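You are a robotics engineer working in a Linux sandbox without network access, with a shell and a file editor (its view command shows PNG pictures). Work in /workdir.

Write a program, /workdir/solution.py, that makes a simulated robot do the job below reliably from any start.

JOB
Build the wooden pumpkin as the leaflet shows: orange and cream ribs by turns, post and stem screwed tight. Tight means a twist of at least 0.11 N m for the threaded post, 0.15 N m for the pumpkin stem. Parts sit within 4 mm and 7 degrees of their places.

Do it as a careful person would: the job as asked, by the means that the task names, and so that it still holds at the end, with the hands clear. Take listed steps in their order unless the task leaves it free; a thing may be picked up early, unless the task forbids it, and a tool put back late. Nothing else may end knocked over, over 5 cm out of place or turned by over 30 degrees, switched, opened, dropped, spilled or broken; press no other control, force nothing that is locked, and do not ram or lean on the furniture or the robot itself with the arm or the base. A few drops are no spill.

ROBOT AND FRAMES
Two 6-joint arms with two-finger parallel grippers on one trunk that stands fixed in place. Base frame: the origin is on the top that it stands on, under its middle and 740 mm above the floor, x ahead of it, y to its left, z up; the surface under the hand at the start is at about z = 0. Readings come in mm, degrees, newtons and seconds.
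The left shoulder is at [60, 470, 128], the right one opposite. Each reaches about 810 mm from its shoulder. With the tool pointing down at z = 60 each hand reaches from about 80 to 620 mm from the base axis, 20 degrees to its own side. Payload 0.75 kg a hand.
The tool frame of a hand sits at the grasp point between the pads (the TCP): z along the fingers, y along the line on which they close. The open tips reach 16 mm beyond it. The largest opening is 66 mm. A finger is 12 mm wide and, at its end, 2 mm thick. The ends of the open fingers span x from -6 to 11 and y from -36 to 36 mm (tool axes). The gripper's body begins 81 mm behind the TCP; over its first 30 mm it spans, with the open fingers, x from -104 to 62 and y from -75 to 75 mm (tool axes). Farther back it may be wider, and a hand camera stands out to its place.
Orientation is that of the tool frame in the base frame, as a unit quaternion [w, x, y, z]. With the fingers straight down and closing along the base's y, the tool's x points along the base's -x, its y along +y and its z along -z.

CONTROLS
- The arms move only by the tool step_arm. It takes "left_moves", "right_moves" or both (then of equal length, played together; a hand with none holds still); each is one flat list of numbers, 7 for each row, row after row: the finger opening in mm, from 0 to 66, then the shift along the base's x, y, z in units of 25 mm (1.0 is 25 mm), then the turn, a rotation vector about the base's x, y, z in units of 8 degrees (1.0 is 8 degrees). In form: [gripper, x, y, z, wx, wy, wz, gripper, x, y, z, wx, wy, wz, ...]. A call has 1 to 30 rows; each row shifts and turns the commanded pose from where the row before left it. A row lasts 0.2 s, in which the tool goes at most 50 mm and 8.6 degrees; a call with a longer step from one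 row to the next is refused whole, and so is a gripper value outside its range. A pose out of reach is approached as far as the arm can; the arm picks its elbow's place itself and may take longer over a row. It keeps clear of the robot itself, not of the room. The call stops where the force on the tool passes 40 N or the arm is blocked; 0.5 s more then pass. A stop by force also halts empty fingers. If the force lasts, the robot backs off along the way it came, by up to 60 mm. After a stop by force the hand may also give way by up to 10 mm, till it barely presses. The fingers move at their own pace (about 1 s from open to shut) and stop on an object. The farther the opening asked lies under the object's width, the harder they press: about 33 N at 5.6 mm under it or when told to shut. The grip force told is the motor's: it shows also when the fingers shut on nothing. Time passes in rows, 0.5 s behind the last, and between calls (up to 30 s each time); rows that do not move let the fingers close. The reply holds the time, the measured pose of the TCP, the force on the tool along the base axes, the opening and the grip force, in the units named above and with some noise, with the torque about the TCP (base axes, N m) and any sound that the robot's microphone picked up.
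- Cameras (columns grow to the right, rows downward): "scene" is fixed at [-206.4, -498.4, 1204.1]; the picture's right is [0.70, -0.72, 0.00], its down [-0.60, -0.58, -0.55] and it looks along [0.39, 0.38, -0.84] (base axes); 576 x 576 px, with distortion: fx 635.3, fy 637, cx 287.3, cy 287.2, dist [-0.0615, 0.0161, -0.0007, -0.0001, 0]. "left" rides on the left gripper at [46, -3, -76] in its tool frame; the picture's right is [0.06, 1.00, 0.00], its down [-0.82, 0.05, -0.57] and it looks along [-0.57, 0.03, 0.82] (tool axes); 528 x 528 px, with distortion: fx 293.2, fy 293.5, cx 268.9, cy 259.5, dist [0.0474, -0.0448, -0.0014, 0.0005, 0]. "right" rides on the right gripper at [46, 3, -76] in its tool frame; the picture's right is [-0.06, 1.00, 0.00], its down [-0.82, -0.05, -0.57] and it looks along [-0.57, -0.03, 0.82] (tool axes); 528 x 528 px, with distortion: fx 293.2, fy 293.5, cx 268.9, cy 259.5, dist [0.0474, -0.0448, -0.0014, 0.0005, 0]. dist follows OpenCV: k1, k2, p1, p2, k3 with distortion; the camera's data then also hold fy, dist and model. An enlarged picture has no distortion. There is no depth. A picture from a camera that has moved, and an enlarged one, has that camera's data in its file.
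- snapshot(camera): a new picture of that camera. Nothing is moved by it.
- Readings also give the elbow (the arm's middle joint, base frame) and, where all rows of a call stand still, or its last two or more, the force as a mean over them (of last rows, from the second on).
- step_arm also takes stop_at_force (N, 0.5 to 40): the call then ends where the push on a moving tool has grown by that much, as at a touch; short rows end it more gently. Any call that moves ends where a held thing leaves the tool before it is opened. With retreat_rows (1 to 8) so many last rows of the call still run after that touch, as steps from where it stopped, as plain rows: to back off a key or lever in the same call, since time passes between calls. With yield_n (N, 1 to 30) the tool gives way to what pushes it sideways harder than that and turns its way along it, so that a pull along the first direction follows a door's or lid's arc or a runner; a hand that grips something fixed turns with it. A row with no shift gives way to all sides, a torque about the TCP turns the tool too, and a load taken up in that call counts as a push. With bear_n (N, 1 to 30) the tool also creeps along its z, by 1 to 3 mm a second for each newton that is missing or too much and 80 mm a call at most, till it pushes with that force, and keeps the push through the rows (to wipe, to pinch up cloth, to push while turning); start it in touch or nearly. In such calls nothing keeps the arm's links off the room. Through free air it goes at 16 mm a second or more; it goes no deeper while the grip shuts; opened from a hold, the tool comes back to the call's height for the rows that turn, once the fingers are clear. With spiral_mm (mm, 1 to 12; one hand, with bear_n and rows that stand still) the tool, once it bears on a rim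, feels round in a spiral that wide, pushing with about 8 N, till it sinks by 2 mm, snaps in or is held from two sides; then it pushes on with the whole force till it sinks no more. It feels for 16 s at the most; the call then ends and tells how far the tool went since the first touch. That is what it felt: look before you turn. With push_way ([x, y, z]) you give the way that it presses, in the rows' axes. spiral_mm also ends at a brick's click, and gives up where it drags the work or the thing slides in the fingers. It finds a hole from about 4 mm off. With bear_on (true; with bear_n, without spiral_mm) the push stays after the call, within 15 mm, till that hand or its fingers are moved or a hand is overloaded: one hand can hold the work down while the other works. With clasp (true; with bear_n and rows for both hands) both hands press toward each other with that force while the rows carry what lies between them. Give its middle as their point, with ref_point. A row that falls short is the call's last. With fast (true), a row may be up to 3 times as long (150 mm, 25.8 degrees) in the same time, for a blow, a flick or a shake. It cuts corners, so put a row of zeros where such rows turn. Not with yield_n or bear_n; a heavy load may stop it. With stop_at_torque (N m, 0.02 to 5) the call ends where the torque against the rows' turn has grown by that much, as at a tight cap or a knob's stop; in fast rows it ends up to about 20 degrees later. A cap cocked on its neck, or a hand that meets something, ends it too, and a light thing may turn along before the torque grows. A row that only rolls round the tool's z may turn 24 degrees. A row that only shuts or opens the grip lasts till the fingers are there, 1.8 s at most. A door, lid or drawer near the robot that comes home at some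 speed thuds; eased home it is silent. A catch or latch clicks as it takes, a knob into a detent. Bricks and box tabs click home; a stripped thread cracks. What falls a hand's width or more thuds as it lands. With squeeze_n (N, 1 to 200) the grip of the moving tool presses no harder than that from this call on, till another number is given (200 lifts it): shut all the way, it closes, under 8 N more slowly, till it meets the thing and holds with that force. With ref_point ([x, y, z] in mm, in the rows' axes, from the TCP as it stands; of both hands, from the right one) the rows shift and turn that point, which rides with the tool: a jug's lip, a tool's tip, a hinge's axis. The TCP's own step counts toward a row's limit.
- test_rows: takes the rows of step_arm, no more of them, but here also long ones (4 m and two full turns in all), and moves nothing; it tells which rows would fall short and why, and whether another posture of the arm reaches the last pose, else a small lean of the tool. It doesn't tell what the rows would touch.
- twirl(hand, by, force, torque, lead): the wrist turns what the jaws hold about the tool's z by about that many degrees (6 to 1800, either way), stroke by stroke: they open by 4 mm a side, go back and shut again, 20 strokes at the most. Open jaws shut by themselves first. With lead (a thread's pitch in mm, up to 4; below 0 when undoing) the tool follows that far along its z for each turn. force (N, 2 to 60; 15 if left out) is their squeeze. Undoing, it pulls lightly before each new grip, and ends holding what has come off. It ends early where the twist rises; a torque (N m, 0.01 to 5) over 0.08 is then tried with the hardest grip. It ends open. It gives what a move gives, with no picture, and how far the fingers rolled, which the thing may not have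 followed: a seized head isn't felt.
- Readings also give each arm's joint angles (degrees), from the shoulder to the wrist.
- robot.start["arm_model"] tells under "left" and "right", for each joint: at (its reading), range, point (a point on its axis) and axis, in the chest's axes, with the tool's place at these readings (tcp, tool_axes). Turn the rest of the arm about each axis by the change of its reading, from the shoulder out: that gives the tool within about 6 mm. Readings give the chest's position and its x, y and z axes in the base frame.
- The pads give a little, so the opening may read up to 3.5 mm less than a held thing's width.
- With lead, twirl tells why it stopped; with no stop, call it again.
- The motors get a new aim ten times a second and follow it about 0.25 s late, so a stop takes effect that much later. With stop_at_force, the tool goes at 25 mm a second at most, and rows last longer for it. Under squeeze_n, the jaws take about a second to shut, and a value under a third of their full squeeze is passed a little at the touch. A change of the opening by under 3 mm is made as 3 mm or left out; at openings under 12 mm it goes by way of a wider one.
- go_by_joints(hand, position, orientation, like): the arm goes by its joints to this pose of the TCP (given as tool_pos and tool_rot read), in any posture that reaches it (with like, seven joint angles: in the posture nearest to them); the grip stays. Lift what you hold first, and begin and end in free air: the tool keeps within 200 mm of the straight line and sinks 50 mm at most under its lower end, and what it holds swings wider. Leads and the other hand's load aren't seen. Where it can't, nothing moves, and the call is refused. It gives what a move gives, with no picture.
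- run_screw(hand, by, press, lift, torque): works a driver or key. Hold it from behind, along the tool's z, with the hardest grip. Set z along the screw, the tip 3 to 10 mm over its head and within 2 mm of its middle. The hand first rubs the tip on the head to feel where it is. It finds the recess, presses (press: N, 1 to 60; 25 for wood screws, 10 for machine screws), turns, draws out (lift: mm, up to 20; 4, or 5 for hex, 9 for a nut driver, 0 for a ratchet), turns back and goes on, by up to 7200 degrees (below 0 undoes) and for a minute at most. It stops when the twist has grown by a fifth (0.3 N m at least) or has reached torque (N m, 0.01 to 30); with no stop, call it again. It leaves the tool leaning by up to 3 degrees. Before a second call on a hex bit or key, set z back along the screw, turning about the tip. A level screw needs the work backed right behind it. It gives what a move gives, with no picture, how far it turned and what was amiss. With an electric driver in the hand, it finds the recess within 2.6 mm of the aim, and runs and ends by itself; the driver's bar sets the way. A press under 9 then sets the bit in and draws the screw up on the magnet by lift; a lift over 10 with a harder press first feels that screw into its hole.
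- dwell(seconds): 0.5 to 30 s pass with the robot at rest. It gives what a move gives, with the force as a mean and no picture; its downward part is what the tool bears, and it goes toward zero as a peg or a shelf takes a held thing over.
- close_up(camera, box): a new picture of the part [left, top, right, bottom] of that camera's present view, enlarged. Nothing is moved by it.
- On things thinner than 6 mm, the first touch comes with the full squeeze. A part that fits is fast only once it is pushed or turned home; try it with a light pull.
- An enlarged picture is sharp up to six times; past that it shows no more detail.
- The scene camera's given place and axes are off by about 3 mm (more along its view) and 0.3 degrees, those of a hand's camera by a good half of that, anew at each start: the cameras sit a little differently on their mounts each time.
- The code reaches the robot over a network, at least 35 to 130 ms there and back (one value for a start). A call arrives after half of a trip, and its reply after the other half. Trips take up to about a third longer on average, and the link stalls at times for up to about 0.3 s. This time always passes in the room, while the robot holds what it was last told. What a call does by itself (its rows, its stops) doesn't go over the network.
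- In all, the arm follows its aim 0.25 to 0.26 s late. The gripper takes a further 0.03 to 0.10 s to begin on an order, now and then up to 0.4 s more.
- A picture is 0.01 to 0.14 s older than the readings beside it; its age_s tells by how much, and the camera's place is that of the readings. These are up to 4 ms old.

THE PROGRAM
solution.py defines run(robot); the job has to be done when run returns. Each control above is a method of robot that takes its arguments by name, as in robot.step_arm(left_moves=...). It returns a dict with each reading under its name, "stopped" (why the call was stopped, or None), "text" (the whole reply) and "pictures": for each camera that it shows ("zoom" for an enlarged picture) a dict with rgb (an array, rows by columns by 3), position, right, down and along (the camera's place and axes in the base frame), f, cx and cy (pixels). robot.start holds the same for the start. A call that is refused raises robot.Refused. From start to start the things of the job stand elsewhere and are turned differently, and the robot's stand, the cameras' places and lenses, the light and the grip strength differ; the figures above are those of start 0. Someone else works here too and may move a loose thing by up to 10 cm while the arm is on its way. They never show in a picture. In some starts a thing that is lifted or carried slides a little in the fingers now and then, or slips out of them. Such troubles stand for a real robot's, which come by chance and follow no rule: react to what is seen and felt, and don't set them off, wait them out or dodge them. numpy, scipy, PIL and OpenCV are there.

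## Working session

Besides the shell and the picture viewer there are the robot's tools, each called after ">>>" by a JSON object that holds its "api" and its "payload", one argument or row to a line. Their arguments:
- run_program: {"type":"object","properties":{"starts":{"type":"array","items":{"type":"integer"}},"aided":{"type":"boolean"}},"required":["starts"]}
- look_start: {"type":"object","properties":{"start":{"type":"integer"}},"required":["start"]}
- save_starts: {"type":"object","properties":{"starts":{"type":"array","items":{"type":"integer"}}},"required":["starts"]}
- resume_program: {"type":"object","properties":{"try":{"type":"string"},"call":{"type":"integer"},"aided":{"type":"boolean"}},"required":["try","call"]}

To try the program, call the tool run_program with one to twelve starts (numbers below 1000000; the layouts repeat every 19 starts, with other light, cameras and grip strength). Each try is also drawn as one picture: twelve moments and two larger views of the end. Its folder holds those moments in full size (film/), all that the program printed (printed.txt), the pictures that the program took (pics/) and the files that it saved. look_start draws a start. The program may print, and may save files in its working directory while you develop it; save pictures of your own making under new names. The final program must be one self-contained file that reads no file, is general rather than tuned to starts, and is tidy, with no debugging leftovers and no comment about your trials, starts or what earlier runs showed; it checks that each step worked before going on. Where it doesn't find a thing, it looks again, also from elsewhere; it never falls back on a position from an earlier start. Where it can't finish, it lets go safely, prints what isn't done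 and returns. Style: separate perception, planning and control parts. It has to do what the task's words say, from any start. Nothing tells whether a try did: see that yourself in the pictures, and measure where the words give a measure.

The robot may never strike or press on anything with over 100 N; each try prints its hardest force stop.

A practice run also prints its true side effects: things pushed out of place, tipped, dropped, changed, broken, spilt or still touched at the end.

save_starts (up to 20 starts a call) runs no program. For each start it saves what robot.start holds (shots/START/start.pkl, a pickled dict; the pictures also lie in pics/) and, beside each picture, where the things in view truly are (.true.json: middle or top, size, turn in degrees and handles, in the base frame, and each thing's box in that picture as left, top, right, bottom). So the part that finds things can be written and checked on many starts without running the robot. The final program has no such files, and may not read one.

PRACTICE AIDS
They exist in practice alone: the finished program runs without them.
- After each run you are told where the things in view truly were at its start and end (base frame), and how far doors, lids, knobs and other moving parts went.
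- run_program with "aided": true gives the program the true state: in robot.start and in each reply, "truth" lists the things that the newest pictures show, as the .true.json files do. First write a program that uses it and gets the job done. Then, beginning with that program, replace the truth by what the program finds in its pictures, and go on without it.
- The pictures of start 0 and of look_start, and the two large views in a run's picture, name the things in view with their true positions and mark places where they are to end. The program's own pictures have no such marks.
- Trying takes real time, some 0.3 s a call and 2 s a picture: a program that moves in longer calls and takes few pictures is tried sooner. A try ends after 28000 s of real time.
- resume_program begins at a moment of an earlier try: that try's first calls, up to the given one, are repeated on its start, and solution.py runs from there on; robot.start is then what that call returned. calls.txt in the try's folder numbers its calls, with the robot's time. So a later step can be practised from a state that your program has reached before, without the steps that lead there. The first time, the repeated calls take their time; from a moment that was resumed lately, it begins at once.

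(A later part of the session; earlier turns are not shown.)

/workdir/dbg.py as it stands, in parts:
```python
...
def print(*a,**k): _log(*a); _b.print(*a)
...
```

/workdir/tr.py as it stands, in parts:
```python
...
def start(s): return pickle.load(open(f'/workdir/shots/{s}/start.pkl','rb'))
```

```bash
cd /workdir && cat src/l_hands.py
```

```text
# =====================================================================================
# Planning: which hands take a part to its place, and how they hold it
# =====================================================================================

Leg = namedtuple("Leg", "cost arm grasp")
LIFT, HOVER = 30.0, 16.0


def pick_place(part):
    """Where to take a part. A flat one is leant toward its holder's middle, so that the holder does not hang on it."""
    if part.kind.threaded or part.holder is None or part.frame.parent is not part.holder.frame:
        return part.world()
    pivot = shift(z=-part.kind.depth / 2)
    return part.world() @ pivot @ turn(x=2.0 * np.sign(part.home[1, 3])) @ inverse(pivot)


class Planner:
    """Chooses arms and grasps. A route is the legs that a part passes through, from hand to hand."""
    HAND_OVER_COST, RETRY_COST = 8.0, 1.5

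    def __init__(self, world, arms, random):
        self.world, self.arms, self.random, self.tries = world, arms, random, Counter()

    def note_try(self, part, leg):
        self.tries[part, leg.arm, id(leg.grasp)] += 1

    def price(self, part, arm, grasp):
        """The cost of a grasp. It grows with each try, so that another one gets its turn."""
        return grasp.cost + self.RETRY_COST * self.tries[part, arm, id(grasp)]

    def best_hold(self, arm, part, grasp, places, rise):
        """The best way for an arm to hold a part by a grasp at one of the places, if there is any."""
        return clear_hold(holds(arm.chain, part.kind, [grasp], places, rise)[0], arm.chain,
                          self.world.bodies(without=[part]))

    def hold(self, arm, part, grasp, places, rise):
        hold = self.best_hold(arm, part, grasp, places, rise)
        if hold is None:
            raise Trouble(f"the {arm.side} hand has no room to hold the {part.name}")
        return hold

    def legs(self, part, grasps, places, rise):
        """The arms and grasps that hold a part at one of the places, best first."""
        bodies = self.world.bodies(without=[part])
        found = [(arm, clear_hold(choices, arm.chain, bodies))
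                 for arm in self.arms for choices in holds(arm.chain, part.kind, grasps, places, rise)]
        return sorted((Leg(hold.cost + self.price(part, arm, hold.grasp), arm, hold.grasp)
                       for arm, hold in found if hold), key=first)

    def direct(self, part, places):
        """The best arm and grasp that take a part from where it is to one of the places."""
        kind, bodies, options = part.kind, self.world.bodies(without=[part]), []
        for arm in self.arms:
            picks = holds(arm.chain, kind, kind.firm_grasps, [pick_place(part)], LIFT)
            puts = holds(arm.chain, kind, kind.firm_grasps, places, kind.depth + HOVER)
            options += [(self.price(part, arm, grasp) + pick[0].cost + put[0].cost, arm, grasp, pick, put)
                        for grasp, pick, put in zip(kind.firm_grasps, picks, puts) if pick and put]
        best = Leg(np.inf, None, None)
        for least, arm, grasp, *ends in sorted(options, key=first):
            if least < best.cost:
                ends = [clear_hold(choices, arm.chain, bodies) for choices in ends]
                if all(ends):
                    cost = self.price(part, arm, grasp) + ends[0].cost + ends[1].cost
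                    best = min(best, Leg(cost, arm, grasp), key=first)
        return best

    def meeting(self, part, giver, taker):
        """The taker's grasp and both arms' postures for passing a part from one leg to the next, if that can be."""
        bodies = self.world.bodies(without=[part])
        spaces = [Space(leg.arm.chain, opening_for(leg.grasp), bodies, ()) for leg in (giver, taker)]
        grasps = (taker.grasp._replace(place=spin @ taker.grasp.place) for spin in part.kind.turns[::3])
        for taken in (grasp for grasp in grasps if leave_room(giver.grasp, grasp)):
            for postures in meetings(giver.arm.chain, giver.grasp, taker.arm.chain, taken, self.random):
                balls = [arm_balls(space.chain, joints[0], space.opening) for space, joints in zip(spaces, postures)]
                limbs = len(UPPER_ARM) + len(FOREARM)
                if (min(gaps(balls[0][:limbs], balls[1]), gaps(balls[0], balls[1][:limbs])) > Space.MARGIN
                        and all(space.clearance(joints).min() > 30 for space, joints in zip(spaces, postures))):
                    return taken, *postures
        return None

    def route(self, part, places, holder):
        """The best route for a part to one of the places, from where it is or from the arm that holds it; or None."""
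        kind, rise = part.kind, part.kind.depth + HOVER
        if holder:
            hold = self.best_hold(holder, part, holder.held_grasp(), places, rise)
            direct = Leg(hold.cost if hold and hold.grasp.firm else np.inf, holder, holder.held_grasp())
        else:
            direct = self.direct(part, places)
        if direct.cost < self.HAND_OVER_COST:
            return [direct]
        picks = [direct._replace(cost=0.0)] if holder else self.legs(part, kind.grasps, [pick_place(part)], LIFT)[:50]
        puts = self.legs(part, kind.firm_grasps, places, rise)[:50]
        vias = [Leg(grasp.cost / 4, arm, grasp) for arm in self.arms
                for grasp in kind.firm_grasps[::1 + len(kind.firm_grasps) // 60]]
        order, reached = itertools.count(), set()
        queue = sorted((leg.cost, next(order), [leg]) for leg in [direct, *picks] if leg.cost < np.inf)
        while queue:
            cost, _, route = heapq.heappop(queue)
            last = route[-1]
            if id(last) in reached or len(route) > 1 and not self.meeting(part, *route[-2:]):
                continue
            if any(last is leg for leg in [direct, *puts]):
                return route
            reached.add(id(last))
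            for leg in (leg for leg in vias + puts if leg.arm is not last.arm):
                heapq.heappush(queue, (cost + leg.cost + self.HAND_OVER_COST, next(order), [*route, leg]))
        return None


# =====================================================================================
# Control: picking a part up and putting it in its place
# =====================================================================================

def mouth(part, onto, seat):
    """Where a part's tip is as it begins to go in."""
    return carry(onto.world() @ seat, part.kind.tip) + part.kind.depth * UP


class Hands(Cell):
    """Handles one part at a time. A seat is a part's pose in the frame of the thing that takes it."""
    STROKE, FULL_TWIST = 160.0, 0.21
    NUDGES = (0, 0), (0, 0), (0, 0), (0, 1.3), (0, -1.3), (1.3, 0), (-1.3, 0)

    def __init__(self, robot):
        super().__init__(robot)
        self.planner = Planner(self.world, self.arms, self.random)

    def inspect(self, arm, part, near):
        """Go and look at a part with the arm's camera."""
        for joints in self.vantages(arm, thinned(part.points(), 30), near)[:2]:
            self.travel(arm, joints)
            if self.eyes.look_at(arm, part):
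                return
        self.miss(part)

    def miss(self, part):
        """Give a part up for lost, unless it is the crown and the stem pins it down."""
        if part is not self.world.crown or self.world.stem not in self.world.mounted:
            self.world.lose(part)
        raise Trouble(f"the {part.name} is not where it was")

    def close_in(self, arm, tool, floor):
        """Bring the open fingers straight on to a pose of the tool. If they are to end at the floor, feel for it."""
        low = carry(tool, FINGERTIP_CORNERS)[:, 2].min() < floor + 2.5 and tilt(tool) > 120
        goal = tool @ shift(z=-3 * low)
        arm.settle(tool @ BACK_OFF, within=2.0)
        arm.slide(goal @ shift(z=-6))
        arm.glide(goal[:3, 3], free=not low)
        if low:
            arm.touch_down()

    def reach_for(self, arm, part, grasp):
        """Bring the open fingers round a part."""
        self.inspect(arm, part, self.planner.hold(arm, part, grasp, [pick_place(part)], LIFT).joints[1])
        hold = self.planner.hold(arm, part, grasp, [pick_place(part)], LIFT)
        tool = inverse(pick_place(part)) @ hold.place @ grasp.place
        arm.grip(opening_for(grasp))
        self.travel(arm, hold.joints[1])
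        if not self.eyes.look_at(arm, part):
            self.miss(part)
        self.close_in(arm, pick_place(part) @ tool, carry(part.world(), part.body.shape.points)[:, 2].min())

    def pick(self, part, leg):
        """Take a part and lift it. Where its holder comes along, set both down again."""
        arm, holder = leg.arm, self.world.carrier(part)
        self.planner.note_try(part, leg)
        self.reach_for(arm, part, leg.grasp)
        arm.take(part, leg.grasp)
        start = arm.tool.world()
        arm.glide(start[:3, 3] + 18 * UP, within=3.0, free=False)
        arm.slide(shift(z=LIFT - 18) @ arm.tool.world())
        if holder is part.holder and self.eyes.has_risen(arm, holder, LIFT):
            arm.slide(shift(z=6) @ start)
            arm.glide(start[:3, 3], within=1.5, free=False)
            self.release(arm, holder.frame)
            raise Trouble(f"the {part.name} sticks in the {holder.name}")

    def hand_over(self, part, leg):
        """Pass a part from the hand that holds it to the other one."""
        giver, taker = self.other(leg.arm), leg.arm
        meeting = self.planner.meeting(part, Leg(0.0, giver, giver.held_grasp()), leg)
        if meeting is None:
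            raise Trouble(f"the hands can't meet at the {part.name}")
        grasp, giving, taking = meeting
        self.travel(giver, giving[0])
        taker.grip(opening_for(grasp))
        self.travel(taker, taking[1])
        for back in (BACK_OFF, shift(z=-30)):
            fit = self.eyes.gauge(part, part, carry(part.world(), grasp.place[:3, 3]))
            if fit.support(part.body) < 0.45:
                raise Trouble(f"the {part.name} does not show in the {giver.side} hand")
            taker.settle(part.world() @ grasp.place @ back, within=1.5)
        taker.slide(part.world() @ grasp.place @ shift(z=-6))
        taker.glide(carry(part.world(), grasp.place[:3, 3]))
        taker.take(part, grasp)
        giver.let_go()
        giver.slide(giver.tool.world() @ BACK_OFF @ BACK_OFF)

    def fetch(self, part, places):
        """Get a part into a hand that can take it to one of the places. Gives that arm."""
        if self.world.carrier(part) in self.world.missing:
            raise Trouble(f"the {part.name} is not to be seen")
        holder = self.eyes.holder(part)
        route = self.planner.route(part, places, holder)
        if route is None:
            if not holder:
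                self.world.lose(part)
            raise Trouble(f"no hand can take the {part.name} to its place")
        if not holder:
            self.pick(part, route[0])
        for leg in route[1:]:
            self.hand_over(part, leg)
        return route[-1].arm

    def watch(self, arm, target, line):
        """Take the other arm to where it sees the lower end of the held part from the side, at best along a line."""
        watcher, part = self.other(arm), arm.part
        points = part.points()
        points = np.r_[thinned(points[points[:, 2] < points[:, 2].min() + 35], 20), target + 6 * np.eye(3)]
        swept = np.r_[arm.balls(), arm.balls() - [0, 0, 40, 0], arm.balls() + [0, 0, 40, 0]]
        self.look_toward(watcher, points, others=swept,
                         facing=lambda ways: 0.6 * np.abs(ways @ line) + 0.4 * from_side(ways))

    def offset(self, part, onto, seat):
        """Where the part's tip is from the mouth of its place."""
        return carry(part.world(), part.kind.tip) - mouth(part, onto, seat)

    def aim(self, arm, onto, seat, gap):
        """Bring the held part's tip right over its place, `gap` above it, by the joints' readings."""
        kind = arm.part.kind
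        arm.settle(shift(z=kind.depth + gap) @ onto.world() @ seat @ inverse(arm.in_hand()),
                   carry(arm.in_hand(), kind.tip))

    def gauge(self, part, onto, seat, loose=()):
        """Measure a part against its place. Tells how well the part shows, up to 1."""
        fit = self.eyes.gauge(part, onto, mouth(part, onto, seat), loose)
        carrier = self.world.carrier(onto)
        if fit.support(*(thing.body for thing in self.world.group(carrier) if thing is not part)) < 0.4:
            self.eyes.undo(fit)
            raise Trouble(f"the {carrier.name} is not where it was")
        return fit.support(part.body)

    def align(self, arm, onto, seat, gap, within):
        """Aim till the cameras confirm it."""
        part = arm.part
        for _ in range(4):
            if self.gauge(part, onto, seat) < 0.45:
                raise Trouble(f"the {part.name} does not show in the {arm.side} hand")
            offset = self.offset(part, onto, seat)
            turned = to_twist(part.world() @ inverse(onto.world() @ seat))[3:]
            if length(offset[:2]) < within and abs(offset[2] - gap) < max(1.5, gap / 3) and np.abs(turned).max() < 1.2:
                return
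            self.aim(arm, onto, seat, gap)

    def hover(self, arm, onto, seats):
        """Bring the held part over one of the seats. Gives that seat."""
        part, kind = arm.part, arm.part.kind
        places = [onto.world() @ seat for seat in seats]
        hold = self.planner.hold(arm, part, arm.held_grasp(), places, kind.depth + HOVER)
        seat = inverse(onto.world()) @ hold.place
        self.travel(arm, hold.joints[2])
        self.watch(arm, mouth(part, onto, seat), arm.tool.world()[:3, 1])
        self.align(arm, onto, seat, HOVER, within=2.0)
        return seat

    def press_in(self, arm, onto, seat):
        """Lower the held part, steering its tip, till it stops; tell how deep it has gone."""
        part = arm.part
        tip = carry(arm.in_hand(), part.kind.tip)
        for _ in range(50):
            x, y, gap = self.offset(part, onto, seat)
            if gap < -part.kind.depth - 2:
                break
            if gap < -2.5:
                arm.creep((0, 0, -3), tip)
            elif gap > 1 and np.hypot(x, y) > 0.9 + 0.3 * max(gap - 3, 0):
                arm.creep((-x, -y, np.clip(3 - gap, -2, 1)), tip, free=gap > 2)
            else:
                arm.creep((-x, -y, -2), tip)
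            if arm.overtravel() > (5 if gap > -3 else 7):
                break
        return -self.offset(part, onto, seat)[2]

    def insert(self, arm, onto, seat):
        """Put the held part in. Where it meets a rim, look from another side; then try a little to each side."""
        part, depth, target = arm.part, arm.part.kind.entry, mouth(arm.part, onto, seat)
        for count, nudge in enumerate(self.NUDGES):
            arm.ease()
            self.aim(arm, onto, seat, 5)
            if count in (1, 2):
                self.watch(arm, target, unit(np.cross(target - self.other(arm).eye.world()[:3, 3], UP)))
            self.gauge(part, onto, seat)
            if self.press_in(arm, onto, seat @ shift(*nudge)) > depth - 2:
                self.gauge(part, onto, seat)
                if -self.offset(part, onto, seat)[2] > depth - 2:
                    return
        raise Trouble(f"the {part.name} does not go in")

    def release(self, arm, frame):
        """Leave the held part on a frame, or on the table."""
        arm.ease()
        arm.part.frame.attach(frame)
        arm.let_go()
        arm.slide(arm.tool.world() @ BACK_OFF)

    def off_seat(self, part, onto, seat):
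        """How far the cameras show a part to be from a seat, in mm and degrees."""
        part.frame.parent, part.frame.local = onto.frame, seat
        if self.gauge(part, onto, seat, loose=[part]) < 0.45:
            self.miss(part)
        return to_twist(inverse(seat) @ part.frame.local)

    def check_seated(self, part, onto, seat):
        off = self.off_seat(part, onto, seat)
        if length(off[:2]) > 5 or abs(off[2]) > 2.8 or length(off[3:5]) > 5.5:
            self.world.unmount(part)
            raise Trouble(f"the {part.name} does not sit right")

    def has_caught(self, part, onto, seat):
        """Whether a stray screw has dropped on to its thread, which holds it. Then it counts as mounted."""
        world = self.world
        world.mounted[part] = seat
        if not self.eyes.shows_at(self.eyes.scene, part, onto, shift(z=THREAD_TRAVEL) @ seat):
            del world.mounted[part]
        elif part in world.missing:
            world.missing.remove(part)
        return part in world.mounted

    def mount(self, part, onto, seats):
        """Put a part in one of the seats; a screw only as far as it goes without turning."""
        stray = part.frame.parent is None and (part.askew or part in self.world.missing)
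        if stray and part.kind.threaded and self.has_caught(part, onto, seats[0]):
            return
        arm = self.fetch(part, [onto.world() @ seat for seat in seats])
        seat = self.hover(arm, onto, seats)
        self.insert(arm, onto, seat)
        self.release(arm, onto.frame)
        self.check_seated(part, onto, shift(z=part.kind.depth - part.kind.entry) @ seat)
        self.world.mounted[part] = seat

    def reach_down(self, part):
        """Bring a hand upright round a part, with room to turn. Gives the arm and its grasp."""
        legs = self.planner.legs(part, [grasp for grasp in part.kind.grasps if grasp.cost == 0], [part.world()], LIFT)
        if not legs:
            raise Trouble(f"no hand reaches the {part.name} from above")
        _, arm, grasp = legs[0]
        if gaps(self.other(arm).balls(), np.array([[*carry(part.world(), grasp.place[:3, 3]) + 130 * UP, 130]])) < 0:
            self.park(self.other(arm))
        self.reach_for(arm, part, grasp)
        return arm, grasp

    def stroke(self, arm, friction):
        """Turn the gripped part till the wrist is at its end; once it turns hard, only a little further.

        Gives the highest twist that the part has borne, and whether it turned hard.
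        """
        twists, end, hard = [0.0], self.STROKE, False
        while arm.command[5] < end and np.mean(twists[-2:]) < self.FULL_TWIST:
            step = 4 if hard or len(twists) < 4 or max(twists[-2:]) > 0.08 else 20
            try:
                twists.append(arm.roll(min(arm.command[5] + step, end), step=8) - friction)
            except Stop:
                hard = True
                break
            if np.mean(twists[-2:]) > 0.1:
                end, hard = min(end, arm.command[5] + 16), True
        return np.convolve(twists, [0.5, 0.5]).max(), hard

    def screw_down(self, part, onto):
        """Turn a mounted part till it bears the full twist, or the fingers keep slipping, or the base turns along.

        Gives the highest twist that it has borne.
        """
        seat, borne, hard_strokes = self.world.mounted[part], 0.0, 0
        arm, grasp = self.reach_down(part)
        arm.roll(-self.STROKE)
        friction = np.mean([arm.roll(arm.command[5] + 4) for _ in range(8)][1:])
        base, hard = self.world.base.world(), False
        for _ in range(12):
            arm.roll(-40 + 9 * hard_strokes if hard else -self.STROKE)
            self.gauge(part, onto, seat)
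            if abs(to_twist(inverse(base) @ self.world.base.world())[5]) > 6:
                break
            tool = upright(onto.world() @ seat) @ grasp.place
            tool[:2, 3] = carry(part.world(), grasp.place[:3, 3])[:2]
            arm.settle(tool @ turn(z=bearing((inverse(tool) @ arm.tool.world())[:3, 0])), within=0.7)
            arm.grip(0.0)
            arm.creep((0, 0, -3))
            twist, hard = self.stroke(arm, friction)
            borne, hard_strokes = max(borne, twist), hard_strokes + 1 if hard else 0
            arm.ease()
            arm.grip(opening_for(grasp))
            if borne >= self.FULL_TWIST or hard_strokes == 4:
                break
        arm.slide(arm.tool.world() @ BACK_OFF)
        self.look_toward(arm, thinned(part.points(), 30), facing=from_side)
        if borne < 0.1 or self.off_seat(part, onto, seat)[2] > 2.5:
            raise Trouble(f"the {part.name} does not screw down")
        return borne

    def swivel(self, part, by):
        """Turn a mounted part by some degrees about its upright axis."""
        arm, grasp = self.reach_down(part)
        arm.grip(0.0)
        goal = arm.read[5] - by
        for _ in range(3):
            arm.roll(arm.command[5] + goal - arm.read[5], step=4)
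        arm.grip(opening_for(grasp))
        arm.slide(arm.tool.world() @ BACK_OFF)

    def withdraw(self, arm):
        """Take a hand off whatever it was at. A screw that is on its thread can't be lifted, and is left there."""
        left = arm.part and (not arm.holding() or self.world.on_stud(arm.part))
        if left:
            self.world.lose(arm.part)
            arm.part = None
        arm.ease()
        if not arm.part and arm.opening < arm.gap + 1 < OPEN - 3:
            arm.grip(min(OPEN, arm.gap + 20))
        if left or self.space(arm).clearance(arm.joints)[0] < (20 if arm.part else 12):
            arm.slide(shift(z=LIFT) @ arm.tool.world() if arm.part else arm.tool.world() @ BACK_OFF)

    def put_back(self, arm):
        """Return the held part to its holder."""
        part = arm.part
        self.insert(arm, part.holder, self.hover(arm, part.holder, [part.home]))
        self.release(arm, part.holder.frame)

    def set_down(self, arm):
        """Lower the held part on to a free spot of the table and let it go."""
        part, spots = arm.part, ground_spots(*Eyes.TABLE, 60)
        spots = spots[distances_to(self.world.bodies(without=[part]), spots) > part.body.shape.radius]
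        rest = pose(part.world()[:3, :3], (part.world()[2, 3] - part.points()[:, 2].min() + 3) * UP)
        hold = self.planner.hold(arm, part, arm.held_grasp(),
                                 [shift(*spot) @ turned for spot in spots for turned in spun(rest, 90)], LIFT)
        self.travel(arm, hold.joints[2])
        arm.slide(hold.place @ hold.grasp.place)
        self.release(arm, None)
```

```bash
cd /workdir && cat src/m_job.py src/z_run.py src/c_kit.py; cat runs/054_start1006/printed.txt; sed -n '780,792p;950,1070p' runs/054_start1006/calls.txt | cut -c1-150
```

```text
# =====================================================================================
# The job
# =====================================================================================

RIB_SEATS = [turn(z=45 * slot) @ shift(SLOT_RADIUS) for slot in range(8)]
LEAF_SEATS = [turn(z=180 * slot) @ shift(LEAF_RADIUS, 0, CROWN_HEIGHT) for slot in range(2)]
STEM_SEAT = shift(z=CROWN_SEAT + CROWN_HEIGHT)


def same_place(one, other):
    return length(one[:3, 3] - other[:3, 3]) < 5


class Job(Hands):
    """The leaflet's steps. Each goes on from the state that it finds, so it can be tried again."""
    TRIES = 7
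    CROWN_LEAD, CROWN_AIM, CROWN_TOLERANCE = 2.0, 2.7, 5.0

    def __init__(self, robot):
        super().__init__(robot)
        self.shares = {}

    def steps(self):
        ribs = sorted(self.world.ribs, key=lambda rib: rib.material != "orange")
        return [("finding the parts", self.survey), ("the post", self.fit_post),
                *((f"{rib.name} {count % 4 + 1}", partial(self.fit_rib, rib)) for count, rib in enumerate(ribs)),
                ("the crown", self.fit_crown), ("the stem", self.fit_stem), ("lining up the crown", self.line_up_crown),
                *((f"leaf {count + 1}", partial(self.fit_leaf, leaf)) for count, leaf in enumerate(self.world.leaves)),
                ("the last look", self.review)]

    def tighten(self, part, onto, twist):
        borne = self.screw_down(part, onto)
        verdict = "is tight" if borne >= twist else "may not be tight"
        print(f"The {part.name} {verdict}: it has borne a twist of {borne:.2f} N m.")

    def fit_post(self):
        world = self.world
        if world.post not in world.mounted:
            self.mount(world.post, world.base, [np.eye(4)])
        self.tighten(world.post, world.base, POST_TWIST)

    def share_seats(self):
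        """Give each rib the seat that is easiest to reach, the colours by turns."""
        world = self.world

        def cost(rib, seat):
            if rib in world.mounted:
                return 0 if same_place(seat, world.mounted[rib]) else 1000
            return min(self.planner.direct(rib, [world.base.world() @ seat]).cost, 100)

        costs = np.array([[cost(rib, seat) for seat in RIB_SEATS] for rib in world.ribs])
        orange = np.array([rib.material == "orange" for rib in world.ribs])
        options = [costs + 10000 * (orange[:, None] != (np.arange(8) % 2 == parity)) for parity in (0, 1)]
        best = min(options, key=lambda option: option[linear_sum_assignment(option)].sum())
        return {rib: RIB_SEATS[slot] for rib, slot in zip(world.ribs, linear_sum_assignment(best)[1])}

    def fit_rib(self, rib):
        self.shares = self.shares or self.share_seats()
        self.mount(rib, self.world.base, [self.shares[rib]])

    def fit_crown(self):
        """Set the crown with its slots in line with the two orange ribs over which the leaves are easier to put.

        It is set a little ahead, since the stem drags it along.
        """
        world = self.world

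        def cost(seat):
            places = [world.base.world() @ seat @ leaf_seat for leaf_seat in LEAF_SEATS]
            return sum(min(self.planner.direct(world.leaves[0], [place]).cost, 20) for place in places)

        orange = self.orange_bearing() + self.CROWN_LEAD
        best = min((turn(z=orange + quarter) @ shift(z=CROWN_SEAT) for quarter in (0, 90)), key=cost)
        self.mount(world.crown, world.post, spun(inverse(upright(world.post.frame.local, 0)) @ best, 180))

    def orange_bearing(self):
        """Where on the base one of the orange ribs stands."""
        return bearing(next(self.world.mounted[rib] for rib in self.world.ribs if rib.material == "orange")[:3, 3])

    def crown_bearing(self):
        """How many degrees the cameras show the crown's slots to be out of line with the orange ribs."""
        world, points = self.world, thinned(self.world.crown.points(), 30)
        arm = min(self.arms, key=lambda arm: length(arm.tool.world()[:3, 3] - points[0]))
        self.look_toward(arm, points, facing=from_above)
        self.gauge(world.crown, world.post, world.mounted[world.crown], loose=[world.crown])
        world.mounted[world.crown] = shift(z=CROWN_SEAT) @ turn(z=bearing(world.crown.frame.local[:3, 0]))
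        return wrap(bearing((inverse(world.base.world()) @ world.crown.world())[:3, 0]) - self.orange_bearing(), 90)

    def line_up_crown(self, lead=0.0):
        """Turn the crown where it is out of line. Once it is clamped the post turns with it, so no more than needed."""
        off = self.crown_bearing() - lead
        for _ in range(3):
            if abs(off) > self.CROWN_AIM:
                self.swivel(self.world.crown, np.sign(off) - off)
                off = self.crown_bearing() - lead
        if abs(off) > self.CROWN_TOLERANCE:
            raise Trouble("the crown does not stay in line with the orange ribs")

    def fit_stem(self):
        world = self.world
        if world.stem not in world.mounted:
            self.mount(world.stem, world.post, [STEM_SEAT])
        self.line_up_crown(self.CROWN_LEAD)
        self.tighten(world.stem, world.post, STEM_TWIST)

    def fit_leaf(self, leaf):
        world = self.world
        taken = [world.mounted[other] for other in world.leaves if other in world.mounted]
        free = [seat for seat in LEAF_SEATS if not any(same_place(seat, other) for other in taken)]
        self.mount(leaf, world.crown, free)

    def review(self):
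        """Take the hands away and see that every part is still in its place. A leaf that has come out is put back."""
        world = self.world
        for leaf in world.leaves:
            if leaf not in world.mounted:
                self.fit_leaf(leaf)
        for arm in self.arms:
            self.park(arm)
        if not self.eyes.confirm([self.eyes.scene], world.base, [world.base.world()]):
            raise Trouble("the pumpkin does not show as it was built")
        for part in self.eyes.absent(world.base):
            if part in world.leaves:
                world.lose(part)
            raise Trouble(f"the {part.name} is no longer in its place")

    def recover(self):
        """Take the hands away and find out how things stand."""
        self.shares = {}
        for _ in range(2):
            if all([succeeds(action, arm) for action in (self.withdraw, self.park) for arm in self.arms]):
                break
        succeeds(self.take_stock)

    def persist(self, step):
        """Do a step, starting over where it goes wrong; say whether it got done."""
        for _ in range(self.TRIES):
            if succeeds(step):
                return True
            self.recover()
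        return False

    def give_up(self):
        """Let go safely of what is held, and take the hands away."""
        for arm in self.arms:
            if arm.part and arm.part.holder and not succeeds(self.put_back, arm):
                succeeds(self.withdraw, arm)
            if arm.part:
                succeeds(self.set_down, arm)
            succeeds(self.park, arm)


def succeeds(action, *arguments):
    """Whether an action runs to its end. One that finds no solution for its numbers has failed like any other."""
    try:
        action(*arguments)
    except (Trouble, ValueError, LookupError, cv2.error) as trouble:
        print(f"Trouble: {trouble}.")
        return False
    return True


def run(robot):
    job = Job(robot)
    steps = job.steps()
    while steps and job.persist(steps[0][1]):
        steps.pop(0)
    if steps:
        job.give_up()
        print("Not done: " + ", ".join(name for name, _ in steps) + ".")
    else:
        print("The pumpkin is built.")
# =====================================================================================
# The kit. Ribs and leaves have their origin on the tenon's shoulder and x pointing outward,
# the base has its origin in the middle of its top, and all else in the middle of its foot.
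# =====================================================================================

BASE_TOP, SLOT_RADIUS, STUD_HEIGHT = 24.0, 70.0, 14.0
POST_WOOD, POST_HEIGHT = 126.0, 150.0
CROWN_SEAT, CROWN_HEIGHT, CROWN_RECESS, LEAF_RADIUS = 118.0, 21.0, 8.0, 21.0
RIB_TENON, LEAF_TENON = 16.0, 12.0
HOLDER_TOP, HOLDER_PITCH, POST_FOOT = 22.0, 44.0, 6.0
THREAD_TRAVEL, LEAFLET_HEIGHT = 5.5, 240.0
POST_TWIST, STEM_TWIST = 0.11, 0.15

BASE = Lathe([(97.4, -BASE_TOP + 1), (97.4, 0)], spacing=5.0)
for _slot in range(8):
    BASE.add_hole(rectangle(SLOT_RADIUS - 14.3, SLOT_RADIUS + 14.3, -3.3, 3.3), turn(z=45 * _slot))
STUD = Lathe([(3.9, 0), (3.9, STUD_HEIGHT - 1), (2.9, STUD_HEIGHT)], spacing=1.5, sides=24)
POST = Lathe([(10, 0), (10, 23), (8.7, 28), (10, 33), (10, 88), (8.7, 93), (10, 98), (10, POST_WOOD)], spacing=2.0)
POST_STUD = Lathe([(3.9, POST_WOOD), (3.9, POST_HEIGHT - 1), (2.9, POST_HEIGHT)], spacing=1.5, sides=24)
CROWN = Lathe([(25.5, CROWN_RECESS), (25.5, 0), (27.5, 0), (28.9, 1.4), (28.9, CROWN_HEIGHT - 1.2),
               (27.7, CROWN_HEIGHT)], spacing=2.0)
for _face in (shift(z=CROWN_HEIGHT - 0.8), shift(z=CROWN_RECESS) @ turn(x=180)):
    CROWN.add_hole(circle(4.6), _face, kind=Shape.OPENING)
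    for _slot in range(2):
        CROWN.add_hole(rectangle(LEAF_RADIUS - 4.9, LEAF_RADIUS + 4.9, -2.8, 2.8), _face @ turn(z=180 * _slot),
                       spacing=1.0, kind=Shape.OPENING)
STEM = Lathe([(12.2, 0), (12.2, 11), (10.3, 28), (7.8, 44)], spacing=1.5)
RIB = plate([
    (13, -15.6), (13.9, -14.7), (13.9, 0.2), (22.1, 6), (29.1, 13.4), (34.6, 22.1), (38.7, 31.6), (41.4, 41.3),
    (42.7, 51.5), (42.9, 61.8), (41.9, 72.1), (39.7, 82), (36.1, 91.6), (31.3, 100.4), (25, 108.3), (17.9, 115),
    (9.5, 120.6), (0, 125), (-10, 127.5), (-20.3, 127.8), (-30, 124.4), (-36.6, 115.8), (-46.9, 115.8),
    (-46.9, 123.2), (-49, 125.8), (-56, 125.8), (-56, 100.4), (-35, 102.8), (-25.2, 103.5), (-14.5, 103),
    (-4.5, 100), (3.8, 93.8), (10.1, 85.1), (14.3, 75.2), (16.4, 64.9), (16.6, 54.1), (15.3, 43.4), (12.4, 32.8),
    (7.9, 22.8), (2.1, 13.6), (-5.1, 5.9), (-13.9, -0.3), (-13.9, -14.7), (-13, -15.6)], 6.0, spacing=2.5)
LEAF = plate([
    (3.5, -12), (4.5, -11), (4.5, 0), (6.6, 0), (15.1, 13.8), (18.3, 10.7), (21.6, 1.4), (26.2, 9.8), (25.8, 14.6),
    (35.7, 10.4), (37.6, 13.8), (49.2, 15.3), (41.4, 20.8), (41.2, 24.6), (32.1, 27.6), (43.6, 32.9), (41.2, 36),
    (45.6, 47.1), (34.1, 44.1), (31.3, 47.2), (24.7, 37.1), (22.9, 45.4), (19.4, 46), (14.5, 55.2), (11.3, 43.3),
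    (7.7, 41.8), (10.9, 31.4), (6.1, 32.4), (-2.3, 28.9), (6.1, 24.6), (8.7, 21), (-3.9, 7.5), (-5.6, 0),
    (-4.5, 0), (-4.5, -11), (-3.5, -12)], 5.2, spacing=1.5)
LONG_RACK, SHORT_RACK = rounded_block(100, 220, HOLDER_TOP), rounded_block(100, 180, HOLDER_TOP)
LEAF_BLOCK = rounded_block(60, 90, HOLDER_TOP)


# =====================================================================================
# The robot's links as balls (x, y, z, radius); those of the hand are in the tool frame
# =====================================================================================

OPEN, FINGERTIP_CORNERS = 66.0, ((-6, 0, 16), (6, 0, 16))
UPPER_ARM = np.array([(0, 0, z, 42) for z in (70, 120, 170, 220, 265)] + [(25, 0, 295, 42)], float)
FOREARM = np.array([(0, 0, 0, 46), (0, 0, 50, 42), (0, 0, 100, 36), (0, 0, 145, 36), (0, 0, 190, 40),
                    (0, 0, 240, 46), (0, 0, 295, 50)], float)
PALM = np.array([(0, 0, -170, 42), (-8, 0, -122, 36), (49, 0, -81, 18), (-58, 0, -124, 25),
                 *((-89, y, -113, 27) for y in (-10, 10)),
                 *((x, y, -88, 21) for x in (-15, 13) for y in (-63, -38, -13, 13, 38, 63))], float)
FINGER = np.array([(side * (6 + 0.33 * depth - radius), radius, 16 - depth, radius)
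                   for depth, radius in ((1.5, 1.5), (6, 2.2), (11, 3.2), (17, 4.4), (24, 5.8), (33, 7.6), (44, 9.8),
                                         (57, 12.4), (75, 16)) for side in (-1, 0, 1)])


The post is tight: it has borne a twist of 0.22 N m.
Trouble: the left arm stopped: out of reach.
Trouble: the left arm stopped: out of reach.
Trouble: the stem does not screw down.
Trouble: the left hand has no room to hold the stem.
Trouble: the left hand has no room to hold the stem.
Trouble: the left hand has no room to hold the stem.
Trouble: the left hand has no room to hold the stem.
Trouble: the left hand has no room to hold the stem.
Trouble: the left hand has no room to hold the stem.
Not done: the stem, lining up the crown, leaf 1, leaf 2, the last look.
780 956.3 s step_arm
781 956.4 s close_up
782 957.4 s step_arm
783 959.2 s step_arm
784 960.2 s step_arm
785 961.2 s step_arm
786 962.0 s step_arm
787 962.7 s step_arm
788 963.9 s step_arm
789 965.5 s go_by_joints
790 971.9 s step_arm
791 976.9 s step_arm
792 981.6 s step_arm
950 1175.6 s step_arm
951 1176.4 s step_arm
952 1177.2 s step_arm
953 1178.1 s step_arm
954 1178.2 s close_up
955 1178.3 s close_up
956 1180.9 s step_arm
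957 1181.8 s step_arm
958 1182.8 s step_arm
959 1184.0 s step_arm
960 1185.0 s step_arm
961 1185.8 s step_arm
962 1186.8 s step_arm
963 1187.5 s step_arm
964 1188.7 s step_arm
965 1190.0 s step_arm
966 1191.2 s step_arm
967 1192.4 s step_arm
968 1193.5 s step_arm
969 1194.7 s step_arm
970 1195.9 s step_arm
971 1197.1 s step_arm
972 1198.3 s step_arm
973 1199.4 s step_arm
974 1200.6 s step_arm
975 1201.4 s step_arm
976 1202.2 s step_arm
977 1203.4 s step_arm
978 1204.5 s step_arm
979 1205.7 s step_arm
980 1206.7 s step_arm
981 1207.7 s step_arm
982 1210.5 s step_arm
983 1210.5 s close_up
984 1210.6 s close_up
985 1212.4 s step_arm
986 1213.4 s step_arm
987 1214.4 s step_arm
988 1215.6 s step_arm
989 1216.5 s step_arm
990 1217.3 s step_arm
991 1218.1 s step_arm
992 1218.9 s step_arm
993 1220.1 s step_arm
994 1221.2 s step_arm
995 1222.4 s step_arm
996 1223.6 s step_arm
997 1224.8 s step_arm
998 1226.0 s step_arm
999 1227.1 s step_arm
1000 1228.3 s step_arm
1001 1229.5 s step_arm
1002 1230.3 s step_arm
1003 1231.7 s step_arm
1004 1235.6 s step_arm
1005 1235.7 s close_up
1006 1235.8 s close_up
1007 1237.2 s step_arm
1008 1238.2 s step_arm
1009 1239.2 s step_arm
1010 1240.2 s step_arm
1011 1241.1 s step_arm
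1012 1242.3 s step_arm
1013 1243.3 s step_arm
1014 1244.2 s step_arm
1015 1245.0 s step_arm
1016 1245.9 s step_arm
1017 1247.1 s step_arm
1018 1248.3 s step_arm
1019 1249.5 s step_arm
1020 1250.7 s step_arm
1021 1251.8 s step_arm
1022 1253.0 s step_arm
1023 1254.2 s step_arm
1024 1255.4 s step_arm
1025 1256.6 s step_arm
1026 1257.7 s step_arm
1027 1258.9 s step_arm
1028 1260.1 s step_arm
1029 1261.3 s step_arm
1030 1262.5 s step_arm
1031 1263.7 s step_arm
1032 1264.4 s step_arm
1033 1265.6 s step_arm
1034 1269.7 s step_arm
1035 1269.8 s close_up
1036 1269.9 s close_up
1037 1271.3 s step_arm
1038 1272.3 s step_arm
1039 1273.3 s step_arm
1040 1274.3 s step_arm
1041 1275.3 s step_arm
1042 1276.5 s step_arm
1043 1277.4 s step_arm
1044 1278.3 s step_arm
1045 1279.1 s step_arm
1046 1279.9 s step_arm
1047 1281.1 s step_arm
1048 1282.2 s step_arm
1049 1283.4 s step_arm
1050 1284.6 s step_arm
1051 1285.8 s step_arm
1052 1287.1 s step_arm
1053 1288.2 s step_arm
1054 1289.4 s step_arm
1055 1290.6 s step_arm
1056 1291.8 s step_arm
1057 1293.0 s step_arm
1058 1294.2 s step_arm
1059 1295.3 s step_arm
1060 1296.5 s step_arm
1061 1297.7 s step_arm
1062 1298.7 s step_arm
1063 1299.9 s step_arm
1064 1303.8 s step_arm
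1065 1303.9 s close_up
1066 1304.0 s close_up
1067 1306.4 s step_arm
1068 1307.5 s step_arm
1069 1308.3 s go_by_joints
1070 1313.4 s step_arm
```

```bash
cd /workdir && ls runs/054_start1006/ && ls runs/054_start1006/pics | wc -l && ls runs/054_start1006/pics | tail -150 | tr '\n' ' '; grep -n go_by_joints runs/054_start1006/calls.txt; sed -n '770,1070p' runs/054_start1006/calls.txt | awk '{d=$2-p; p=$2; printf "%s:%.1f%s ", $1, d, ($4=="step_arm"?"":substr($4,1,1))}'
```

```text
calls.txt
film
film.png
pics
printed.txt
solution.py
642
740_zoom.json 740_zoom.png 741_zoom.json 741_zoom.png 742_zoom.json 742_zoom.png 755_zoom.json 755_zoom.png 756_zoom.json 756_zoom.png 757_zoom.json 757_zoom.png 761_zoom.json 761_zoom.png 762_zoom.json 762_zoom.png 763_zoom.json 763_zoom.png 765_zoom.json 765_zoom.png 767_zoom.json 767_zoom.png 782_zoom.json 782_zoom.png 783_zoom.json 783_zoom.png 788_zoom.json 788_zoom.png 789_zoom.json 789_zoom.png 790_zoom.json 790_zoom.png 798_zoom.json 798_zoom.png 799_zoom.json 799_zoom.png 800_zoom.json 800_zoom.png 805_zoom.json 805_zoom.png 806_zoom.json 806_zoom.png 807_zoom.json 807_zoom.png 821_zoom.json 821_zoom.png 822_zoom.json 822_zoom.png 823_zoom.json 823_zoom.png 827_zoom.json 827_zoom.png 828_zoom.json 828_zoom.png 829_zoom.json 829_zoom.png 831_zoom.json 831_zoom.png 834_zoom.json 834_zoom.png 850_zoom.json 850_zoom.png 851_zoom.json 851_zoom.png 852_zoom.json 852_zoom.png 853_zoom.json 853_zoom.png 854_zoom.json 854_zoom.png 855_zoom.json 855_zoom.png 857_zoom.json 857_zoom.png 859_zoom.json 859_zoom.png 879_zoom.json 879_zoom.png 880_zoom.json 880_zoom.png 881_zoom.json 881_zoom.png 885_zoom.json 885_zoom.png 886_zoom.json 886_zoom.png 887_zoom.json 887_zoom.png 894_zoom.json 894_zoom.png 895_zoom.json 895_zoom.png 896_zoom.json 896_zoom.png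 911_zoom.json 911_zoom.png 912_zoom.json 912_zoom.png 913_zoom.json 913_zoom.png 917_zoom.json 917_zoom.png 918_zoom.json 918_zoom.png 919_zoom.json 919_zoom.png 922_zoom.json 922_zoom.png 926_zoom.json 926_zoom.png 945_zoom.json 945_zoom.png 946_zoom.json 946_zoom.png 947_zoom.json 947_zoom.png 954_zoom.json 954_zoom.png 955_zoom.json 955_zoom.png 956_zoom.json 956_zoom.png 960_zoom.json 960_zoom.png 961_zoom.json 961_zoom.png 962_zoom.json 962_zoom.png 972_zoom.json 972_zoom.png 973_zoom.json 973_zoom.png 974_zoom.json 974_zoom.png 978_zoom.json 978_zoom.png 979_zoom.json 979_zoom.png 980_zoom.json 980_zoom.png 984_zoom.json 984_zoom.png 985_zoom.json 985_zoom.png 986_zoom.json 986_zoom.png 990_zoom.json 990_zoom.png 993_zoom.json 993_zoom.png 1:1 0.8 s go_by_joints
3:3 4.2 s go_by_joints
789:789 965.5 s go_by_joints
1069:1069 1308.3 s go_by_joints
770:938.5c 771:1.4 772:1.0 773:1.8 774:0.1c 775:0.0c 776:0.1c 777:4.1 778:0.1c 779:4.9 780:4.3 781:0.1c 782:1.0 783:1.8 784:1.0 785:1.0 786:0.8 787:0.7 788:1.2 789:1.6g 790:6.4 791:5.0 792:4.7 793:1.2 794:2.2 795:1.2 796:0.1c 797:0.4c 798:0.1c 799:0.1c 800:0.2c 801:0.1c 802:6.9 803:0.0c 804:3.8 805:0.1c 806:1.8 807:1.0 808:1.8 809:1.0 810:1.0 811:0.9 812:1.0 813:1.5 814:1.0 815:1.0 816:0.9 817:1.0 818:1.0 819:1.0 820:1.4 821:4.9 822:4.2 823:4.0 824:0.1c 825:0.1c 826:0.1c 827:2.2 828:1.0 829:1.0 830:0.1c 831:0.1c 832:0.1c 833:1.7 834:1.0 835:1.0 836:0.9 837:1.0 838:1.0 839:0.1c 840:0.1c 841:0.1c 842:1.7 843:1.0 844:1.0 845:0.9 846:1.0 847:1.0 848:1.0 849:1.0 850:1.0 851:0.9 852:1.0 853:1.0 854:1.0 855:1.0 856:0.1c 857:0.1c 858:0.0c 859:1.8 860:1.0 861:1.7 862:0.1c 863:0.1c 864:0.1c 865:4.0 866:0.1c 867:1.3 868:4.1 869:4.0 870:0.0c 871:1.1 872:1.7 873:1.0 874:1.0 875:1.0 876:1.0 877:1.1 878:1.0 879:1.0 880:1.0 881:1.0 882:1.0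 883:0.9 884:1.4 885:4.3 886:4.0 887:4.2 888:6.3 889:0.1c 890:0.1c 891:0.1c 892:1.7 893:1.0 894:1.0 895:1.0 896:0.9 897:1.0 898:0.1c 899:0.1c 900:0.1c 901:1.9 902:1.0 903:1.0 904:0.0c 905:0.1c 906:0.1c 907:1.8 908:1.0 909:0.9 910:1.0 911:1.0 912:1.0 913:0.9 914:1.0 915:0.1c 916:0.1c 917:0.1c 918:1.6 919:1.0 920:1.8 921:0.1c 922:0.1c 923:0.1c 924:1.8 925:3.8 926:3.8 927:0.1c 928:0.1c 929:0.1c 930:5.4 931:4.4 932:2.7 933:0.0c 934:1.4 935:4.3 936:0.1c 937:2.0 938:1.8 939:1.0 940:1.0 941:1.0 942:1.0 943:0.9 944:2.2 945:0.8 946:0.8 947:0.8 948:0.7 949:0.8 950:0.8 951:0.8 952:0.8 953:0.9 954:0.1c 955:0.1c 956:2.6 957:0.9 958:1.0 959:1.2 960:1.0 961:0.8 962:1.0 963:0.7 964:1.2 965:1.3 966:1.2 967:1.2 968:1.1 969:1.2 970:1.2 971:1.2 972:1.2 973:1.1 974:1.2 975:0.8 976:0.8 977:1.2 978:1.1 979:1.2 980:1.0 981:1.0 982:2.8 983:0.0c 984:0.1c 985:1.8 986:1.0 987:1.0 988:1.2 989:0.9 990:0.8 991:0.8 992:0.8 993:1.2 994:1.1 995:1.2 996:1.2 997:1.2 998:1.2 999:1.1 1000:1.2 1001:1.2 1002:0.8 1003:1.4 1004:3.9 1005:0.1c 1006:0.1c 1007:1.4 1008:1.0 1009:1.0 1010:1.0 1011:0.9 1012:1.2 1013:1.0 1014:0.9 1015:0.8 1016:0.9 1017:1.2 1018:1.2 1019:1.2 1020:1.2 1021:1.1 1022:1.2 1023:1.2 1024:1.2 1025:1.2 1026:1.1 1027:1.2 1028:1.2 1029:1.2 1030:1.2 1031:1.2 1032:0.7 1033:1.2 1034:4.1 1035:0.1c 1036:0.1c 1037:1.4 1038:1.0 1039:1.0 1040:1.0 1041:1.0 1042:1.2 1043:0.9 1044:0.9 1045:0.8 1046:0.8 1047:1.2 1048:1.1 1049:1.2 1050:1.2 1051:1.2 1052:1.3 1053:1.1 1054:1.2 1055:1.2 1056:1.2 1057:1.2 1058:1.2 1059:1.1 1060:1.2 1061:1.2 1062:1.0 1063:1.2 1064:3.9 1065:0.1c 1066:0.1c 1067:2.4 1068:1.1 1069:0.8g 1070:5.1 
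```

```bash
cd /workdir && cat > probe.py <<'EOF'
def run(robot):
    for key, value in robot.start.items():
        if key not in ("pictures", "arm_model", "text", "chest position", "chest axes") and not key.startswith("right"):
            print(key, value)
EOF
cp probe.py solution.py; cat dbg.py | head -120
```

```text
# ---- development aids ----
import time as _time, pickle as _pickle, os as _os, traceback as _tb
np.set_printoptions(linewidth=220, suppress=True, precision=2)
class _D: fuse=None; drops=0; chance=0; rng=np.random.default_rng(1); n=0; truth={}; t0=_time.process_time(); clock=0; pics=0; log=[]; cell=None; save=True; seen={}; watch=('green crown','threaded post','pumpkin stem','round pumpkin base')
import builtins as _b
def _log(*a):
    with open('log.txt','a') as f: _b.print(*a,file=f)
def print(*a,**k): _log(*a); _b.print(*a)
def say(*a): _log(f"[{_D.n:3d} {_D.clock:5.0f}s cpu{_time.process_time()-_D.t0:4.0f}]", *a)
class Spy:
    def __init__(s, robot): s.r=robot; s.start=robot.start; s.Refused=robot.Refused; s._truth(robot.start)
    def _truth(s, r):
        t=r.get('truth')
        if t:
            _D.truth=t['things'] if isinstance(t,dict) else t
            for x in _D.truth:
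                if x['name'] in _D.watch:
                    now=(*np.round(x['centre']).astype(int).tolist(),round(x['yaw']),round(x['tilt'])); old=_D.seen.get(x['name'],(9999,)*5)
                    if now[3]!=old[3] or np.abs(np.subtract(now,old)).max()>1: _D.seen[x['name']]=now; say('      TRUE',x['name'],now)
    def _sabotage(s,name,k):
        key=next((a for a in k if a.endswith('_moves')),None)
        arm=_D.cell and key and next(a for a in _D.cell.arms if key.startswith(a.side))
        if name!='step_arm' or not arm or not arm.part or _D.fuse is None or k[key][0]>1: return None
        rows=len(k[key])//7
        if _D.fuse>=rows: _D.fuse-=rows; return None
        head=k[key][:7*_D.fuse]; _D.fuse=None; _D.drops+=1; wide=min(66.0,arm.gap+6)
        mv=k[key][len(head):len(head)+14]; mv[0::7]=[wide]*(len(mv)//7)
        s.r.step_arm(**{key:(head+mv)[-210:]}); s.r.step_arm(**{key:[wide,0,0,0,0,0,0]}); z=-arm.tool.world()[:3,2]
        r=s.r.step_arm(**{key:[0.0,0,0,0,0,0,0]}); _D.n+=2; r['stopped']='SABOTAGE '+arm.part.name+f' at {arm.part.world()[:3,3].round()}'
        return r
    def __getattr__(s, name):
        def call(**k):
            r=s._sabotage(name,k) or getattr(s.r,name)(**k); _D.n+=1; _D.clock=r.get('clock',_D.clock); s._truth(r); _D.last=r
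            if 'right_ft_torque' in r: _D.move=r
            if r.get('stopped'): say('STOPPED',name,r['stopped'])
            for a in r:
                if a not in('stopped','text','truth','pictures','taken','clock') and not a.startswith(('left_','right_','chest')) and 'joints allow' not in a and 'times;' not in a: say('NOTE',name,a,':',r[a])
            return r
        return call
def _overlay(fit,view,size=528):
    im=view.rgb.copy(); 
    for c in fit.contours:
        if c.view is not view: continue
        uv=view.project(c.points,c.body.world())
        for p,o in zip(uv,c.hits()): cv2.circle(im,tuple(np.round(p*16).astype(int)),14,(0,255,0) if o else (255,0,255),-1,cv2.LINE_AA,4)
    return cv2.resize(im,(size,size),interpolation=cv2.INTER_AREA)
_Fit=Fit
class Fit(_Fit):
    def __init__(s,views,bodies,slacks,blockers,reach=6.0):
        _Fit.__init__(s,views,bodies,slacks,blockers,reach)
        names={}
        if _D.cell:
            names={t.frame:t.name for t in _D.cell.world.things}
            for a in _D.cell.arms: names[a.tool]=a.side; names[a.pads]='pads'
        _D.pics+=1; tag=f'f{_D.n:04d}_{_D.pics}'
        big=[(names.get(f,'cam'),c) for f,c in zip(s.frames,s.changes) if np.abs(c).max()>0.6]
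        say('  fit',tag,' '.join(f"{names.get(b.frame,'?').split()[-1]}:"+'/'.join(f'{s.support(b,view=v):.2f}' for v in views) for b in bodies if b.material),'|',' '.join(f'{n}{np.round(c,1)}' for n,c in big))
        for b in bodies:
            cs=[c for c in s.contours if c.body is b and c.rim.any()]
            if cs and len(bodies)<3 or cs and b.material=='green' and b.frame in slacks and np.min(slacks[b.frame])>3: say('  rims',tag,names.get(b.frame,'?'),*[f'{c.view.size[0]}:'+np.array2string(np.percentile(c.contrast[c.rim]*(np.abs(c.misses())<c.tolerance)[c.rim],[25,50,75])) for c in cs],round(s.support(b,rims=True),2))
        if _D.save: cv2.imwrite(tag+'.jpg',np.hstack([_overlay(s,v) for v in views])[...,::-1],[cv2.IMWRITE_JPEG_QUALITY,88])
_cell_init=Cell.__init__
def _ci(s,robot): _D.cell=s; _cell_init(s,robot)
Cell.__init__=_ci
def trace(cls,*names):
    for name in names:
        def wrap_(f,name=name):
            def g(s,*a,**k):
                say(name,*[getattr(x,'name',getattr(x,'side','')) for x in (s,*a) if hasattr(x,'name') or hasattr(x,'side')])
                try: return f(s,*a,**k)
                except Trouble as e: say('TROUBLE in',name,':',e); raise
            return g
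        setattr(cls,name,wrap_(getattr(cls,name)))
def truth(*words):
    for t in _D.truth:
        if any(w in t['name'] for w in words): say('  truth',t['name'],t['centre'],'yaw',t['yaw'],'tilt',t['tilt'],t['foot_top_z'])
def show_world(cell):
    for t in cell.world.things:
        if t.frame.parent is None: say('  world',t.name,t.world()[:3,3],round(bearing(t.world()[:,0]),1),'MISSING' if t in cell.world.missing else '')
_learn=Calibration.learn
def _le(s,*a):
    _learn(s,*a); say('  calib',np.array([length(w@to_twist(b@s.chain.tool(s.true(r))@s.mount)) for r,b,w in s.sightings]),s.values[[1,2,3,4,5,18,19,20,21,22,23]])
Calibration.learn=_le
def dump(cell,name):
    """checkpoint of the program's knowledge"""
    w=cell.world; frames=[t.frame for t in w.things]+[a.pads for a in cell.arms]
    st=dict(things=[(t.frame.local,None if t.frame.parent is None else frames.index(t.frame.parent)) for t in w.things],missing=[w.things.index(t) for t in w.missing],
        fixtures=w.fixtures[3:] and [(b.shape.facets[0][0][:,:2],b.shape.far) for b in w.fixtures[3:]],scene=cell.eyes.scene.frame.local,
        arms=[dict(d={k:getattr(a,k) for k in('fix','opening','command','in_step','wanted','play','most_play','owed','read','gap')},cal=a.calibration.values,pads=a.pads.local,colour=cell.eyes.cameras[a].lens.table_colour,
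                   part=a.part and w.things.index(a.part),grasp=a.grasp and tuple(a.grasp)) for a in cell.arms],mounted={w.things.index(t):x for t,x in w.mounted.items()},shares={w.things.index(t):x for t,x in cell.shares.items()})
    _pickle.dump(st,open(name+'.pkl','wb')); say('CHECKPOINT',name,'call',_D.n)
def load(cls,robot,start,path):
    spy=Spy(robot); spy.start=_pickle.load(open(f'/workdir/shots/{start}/start.pkl','rb')); cell=cls(spy); st=_pickle.load(open(path,'rb'))
    w=cell.world; frames=[t.frame for t in w.things]+[a.pads for a in cell.arms]
    for t,(l,p) in zip(w.things,st['things']): t.frame.local=l; t.frame.parent=None if p is None else frames[p]
    w.missing=[w.things[k] for k in st['missing']]
    for o,h in st['fixtures']: w.place_leaflet(o)
    cell.eyes.scene.frame.local=st['scene']; w.mounted={w.things[k]:x for k,x in st['mounted'].items()}; cell.shares={w.things[k]:x for k,x in st['shares'].items()}
    for a,d in zip(cell.arms,st['arms']):
        a.__dict__.update(d['d']); a.calibration.adopt(np.r_[d['cal'],np.zeros(24-len(d['cal']))]); a.pads.local=d['pads']; cell.eyes.cameras[a].lens.table_colour=d['colour']
        a.part=None if d['part'] is None else w.things[d['part']]; a.grasp=d['grasp'] and Grasp(*(*d['grasp'],True)[:4]); a.refresh()
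    return cell
_creep=Arm.creep; _D.creeps=[]
def _cr(s,step,point=(0,0,0),free=False):
    c0,r0,p0=s.command,s.read,carry(s.tool.world(),point); _creep(s,step,point,free)
    _D.creeps.append((_D.n,s.side,free,c0,r0,s.command,s.read,np.array(step,float),carry(s.tool.world(),point)-p0,s.most_play))
    if len(_D.creeps)%20==0: _pickle.dump(_D.creeps,open('creeps.pkl','wb'))
Arm.creep=_cr
def after(cls,name,show):
    f=getattr(cls,name)
    def g(s,*a,**k):
        n=_D.n; r=f(s,*a,**k); t=show(s,r,_D.n-n,*a,**k)
        if t: say(*t)
        return r
    setattr(cls,name,g)
def _rel(part,onto,seat): return to_twist(inverse(onto.world()@seat)@part.world())
after(Hands,'gauge',lambda s,sup,n,part,onto,seat,loose=():('   gauge',s.offset(part,onto,seat),_rel(part,onto,seat)[3:],f'sup {sup:.2f}',*[to_twist(a.pads.local) for a in s.arms if a.part]))
after(Hands,'press_in',lambda s,r,n,arm,*a:('   pressed',round(r,1),'calls',n,_D.move[arm.side+'_ft_force'],arm.most_play))
after(Hands,'off_seat',lambda s,r,n,part,onto,seat:('   OFFSEAT',part.name,r))
```

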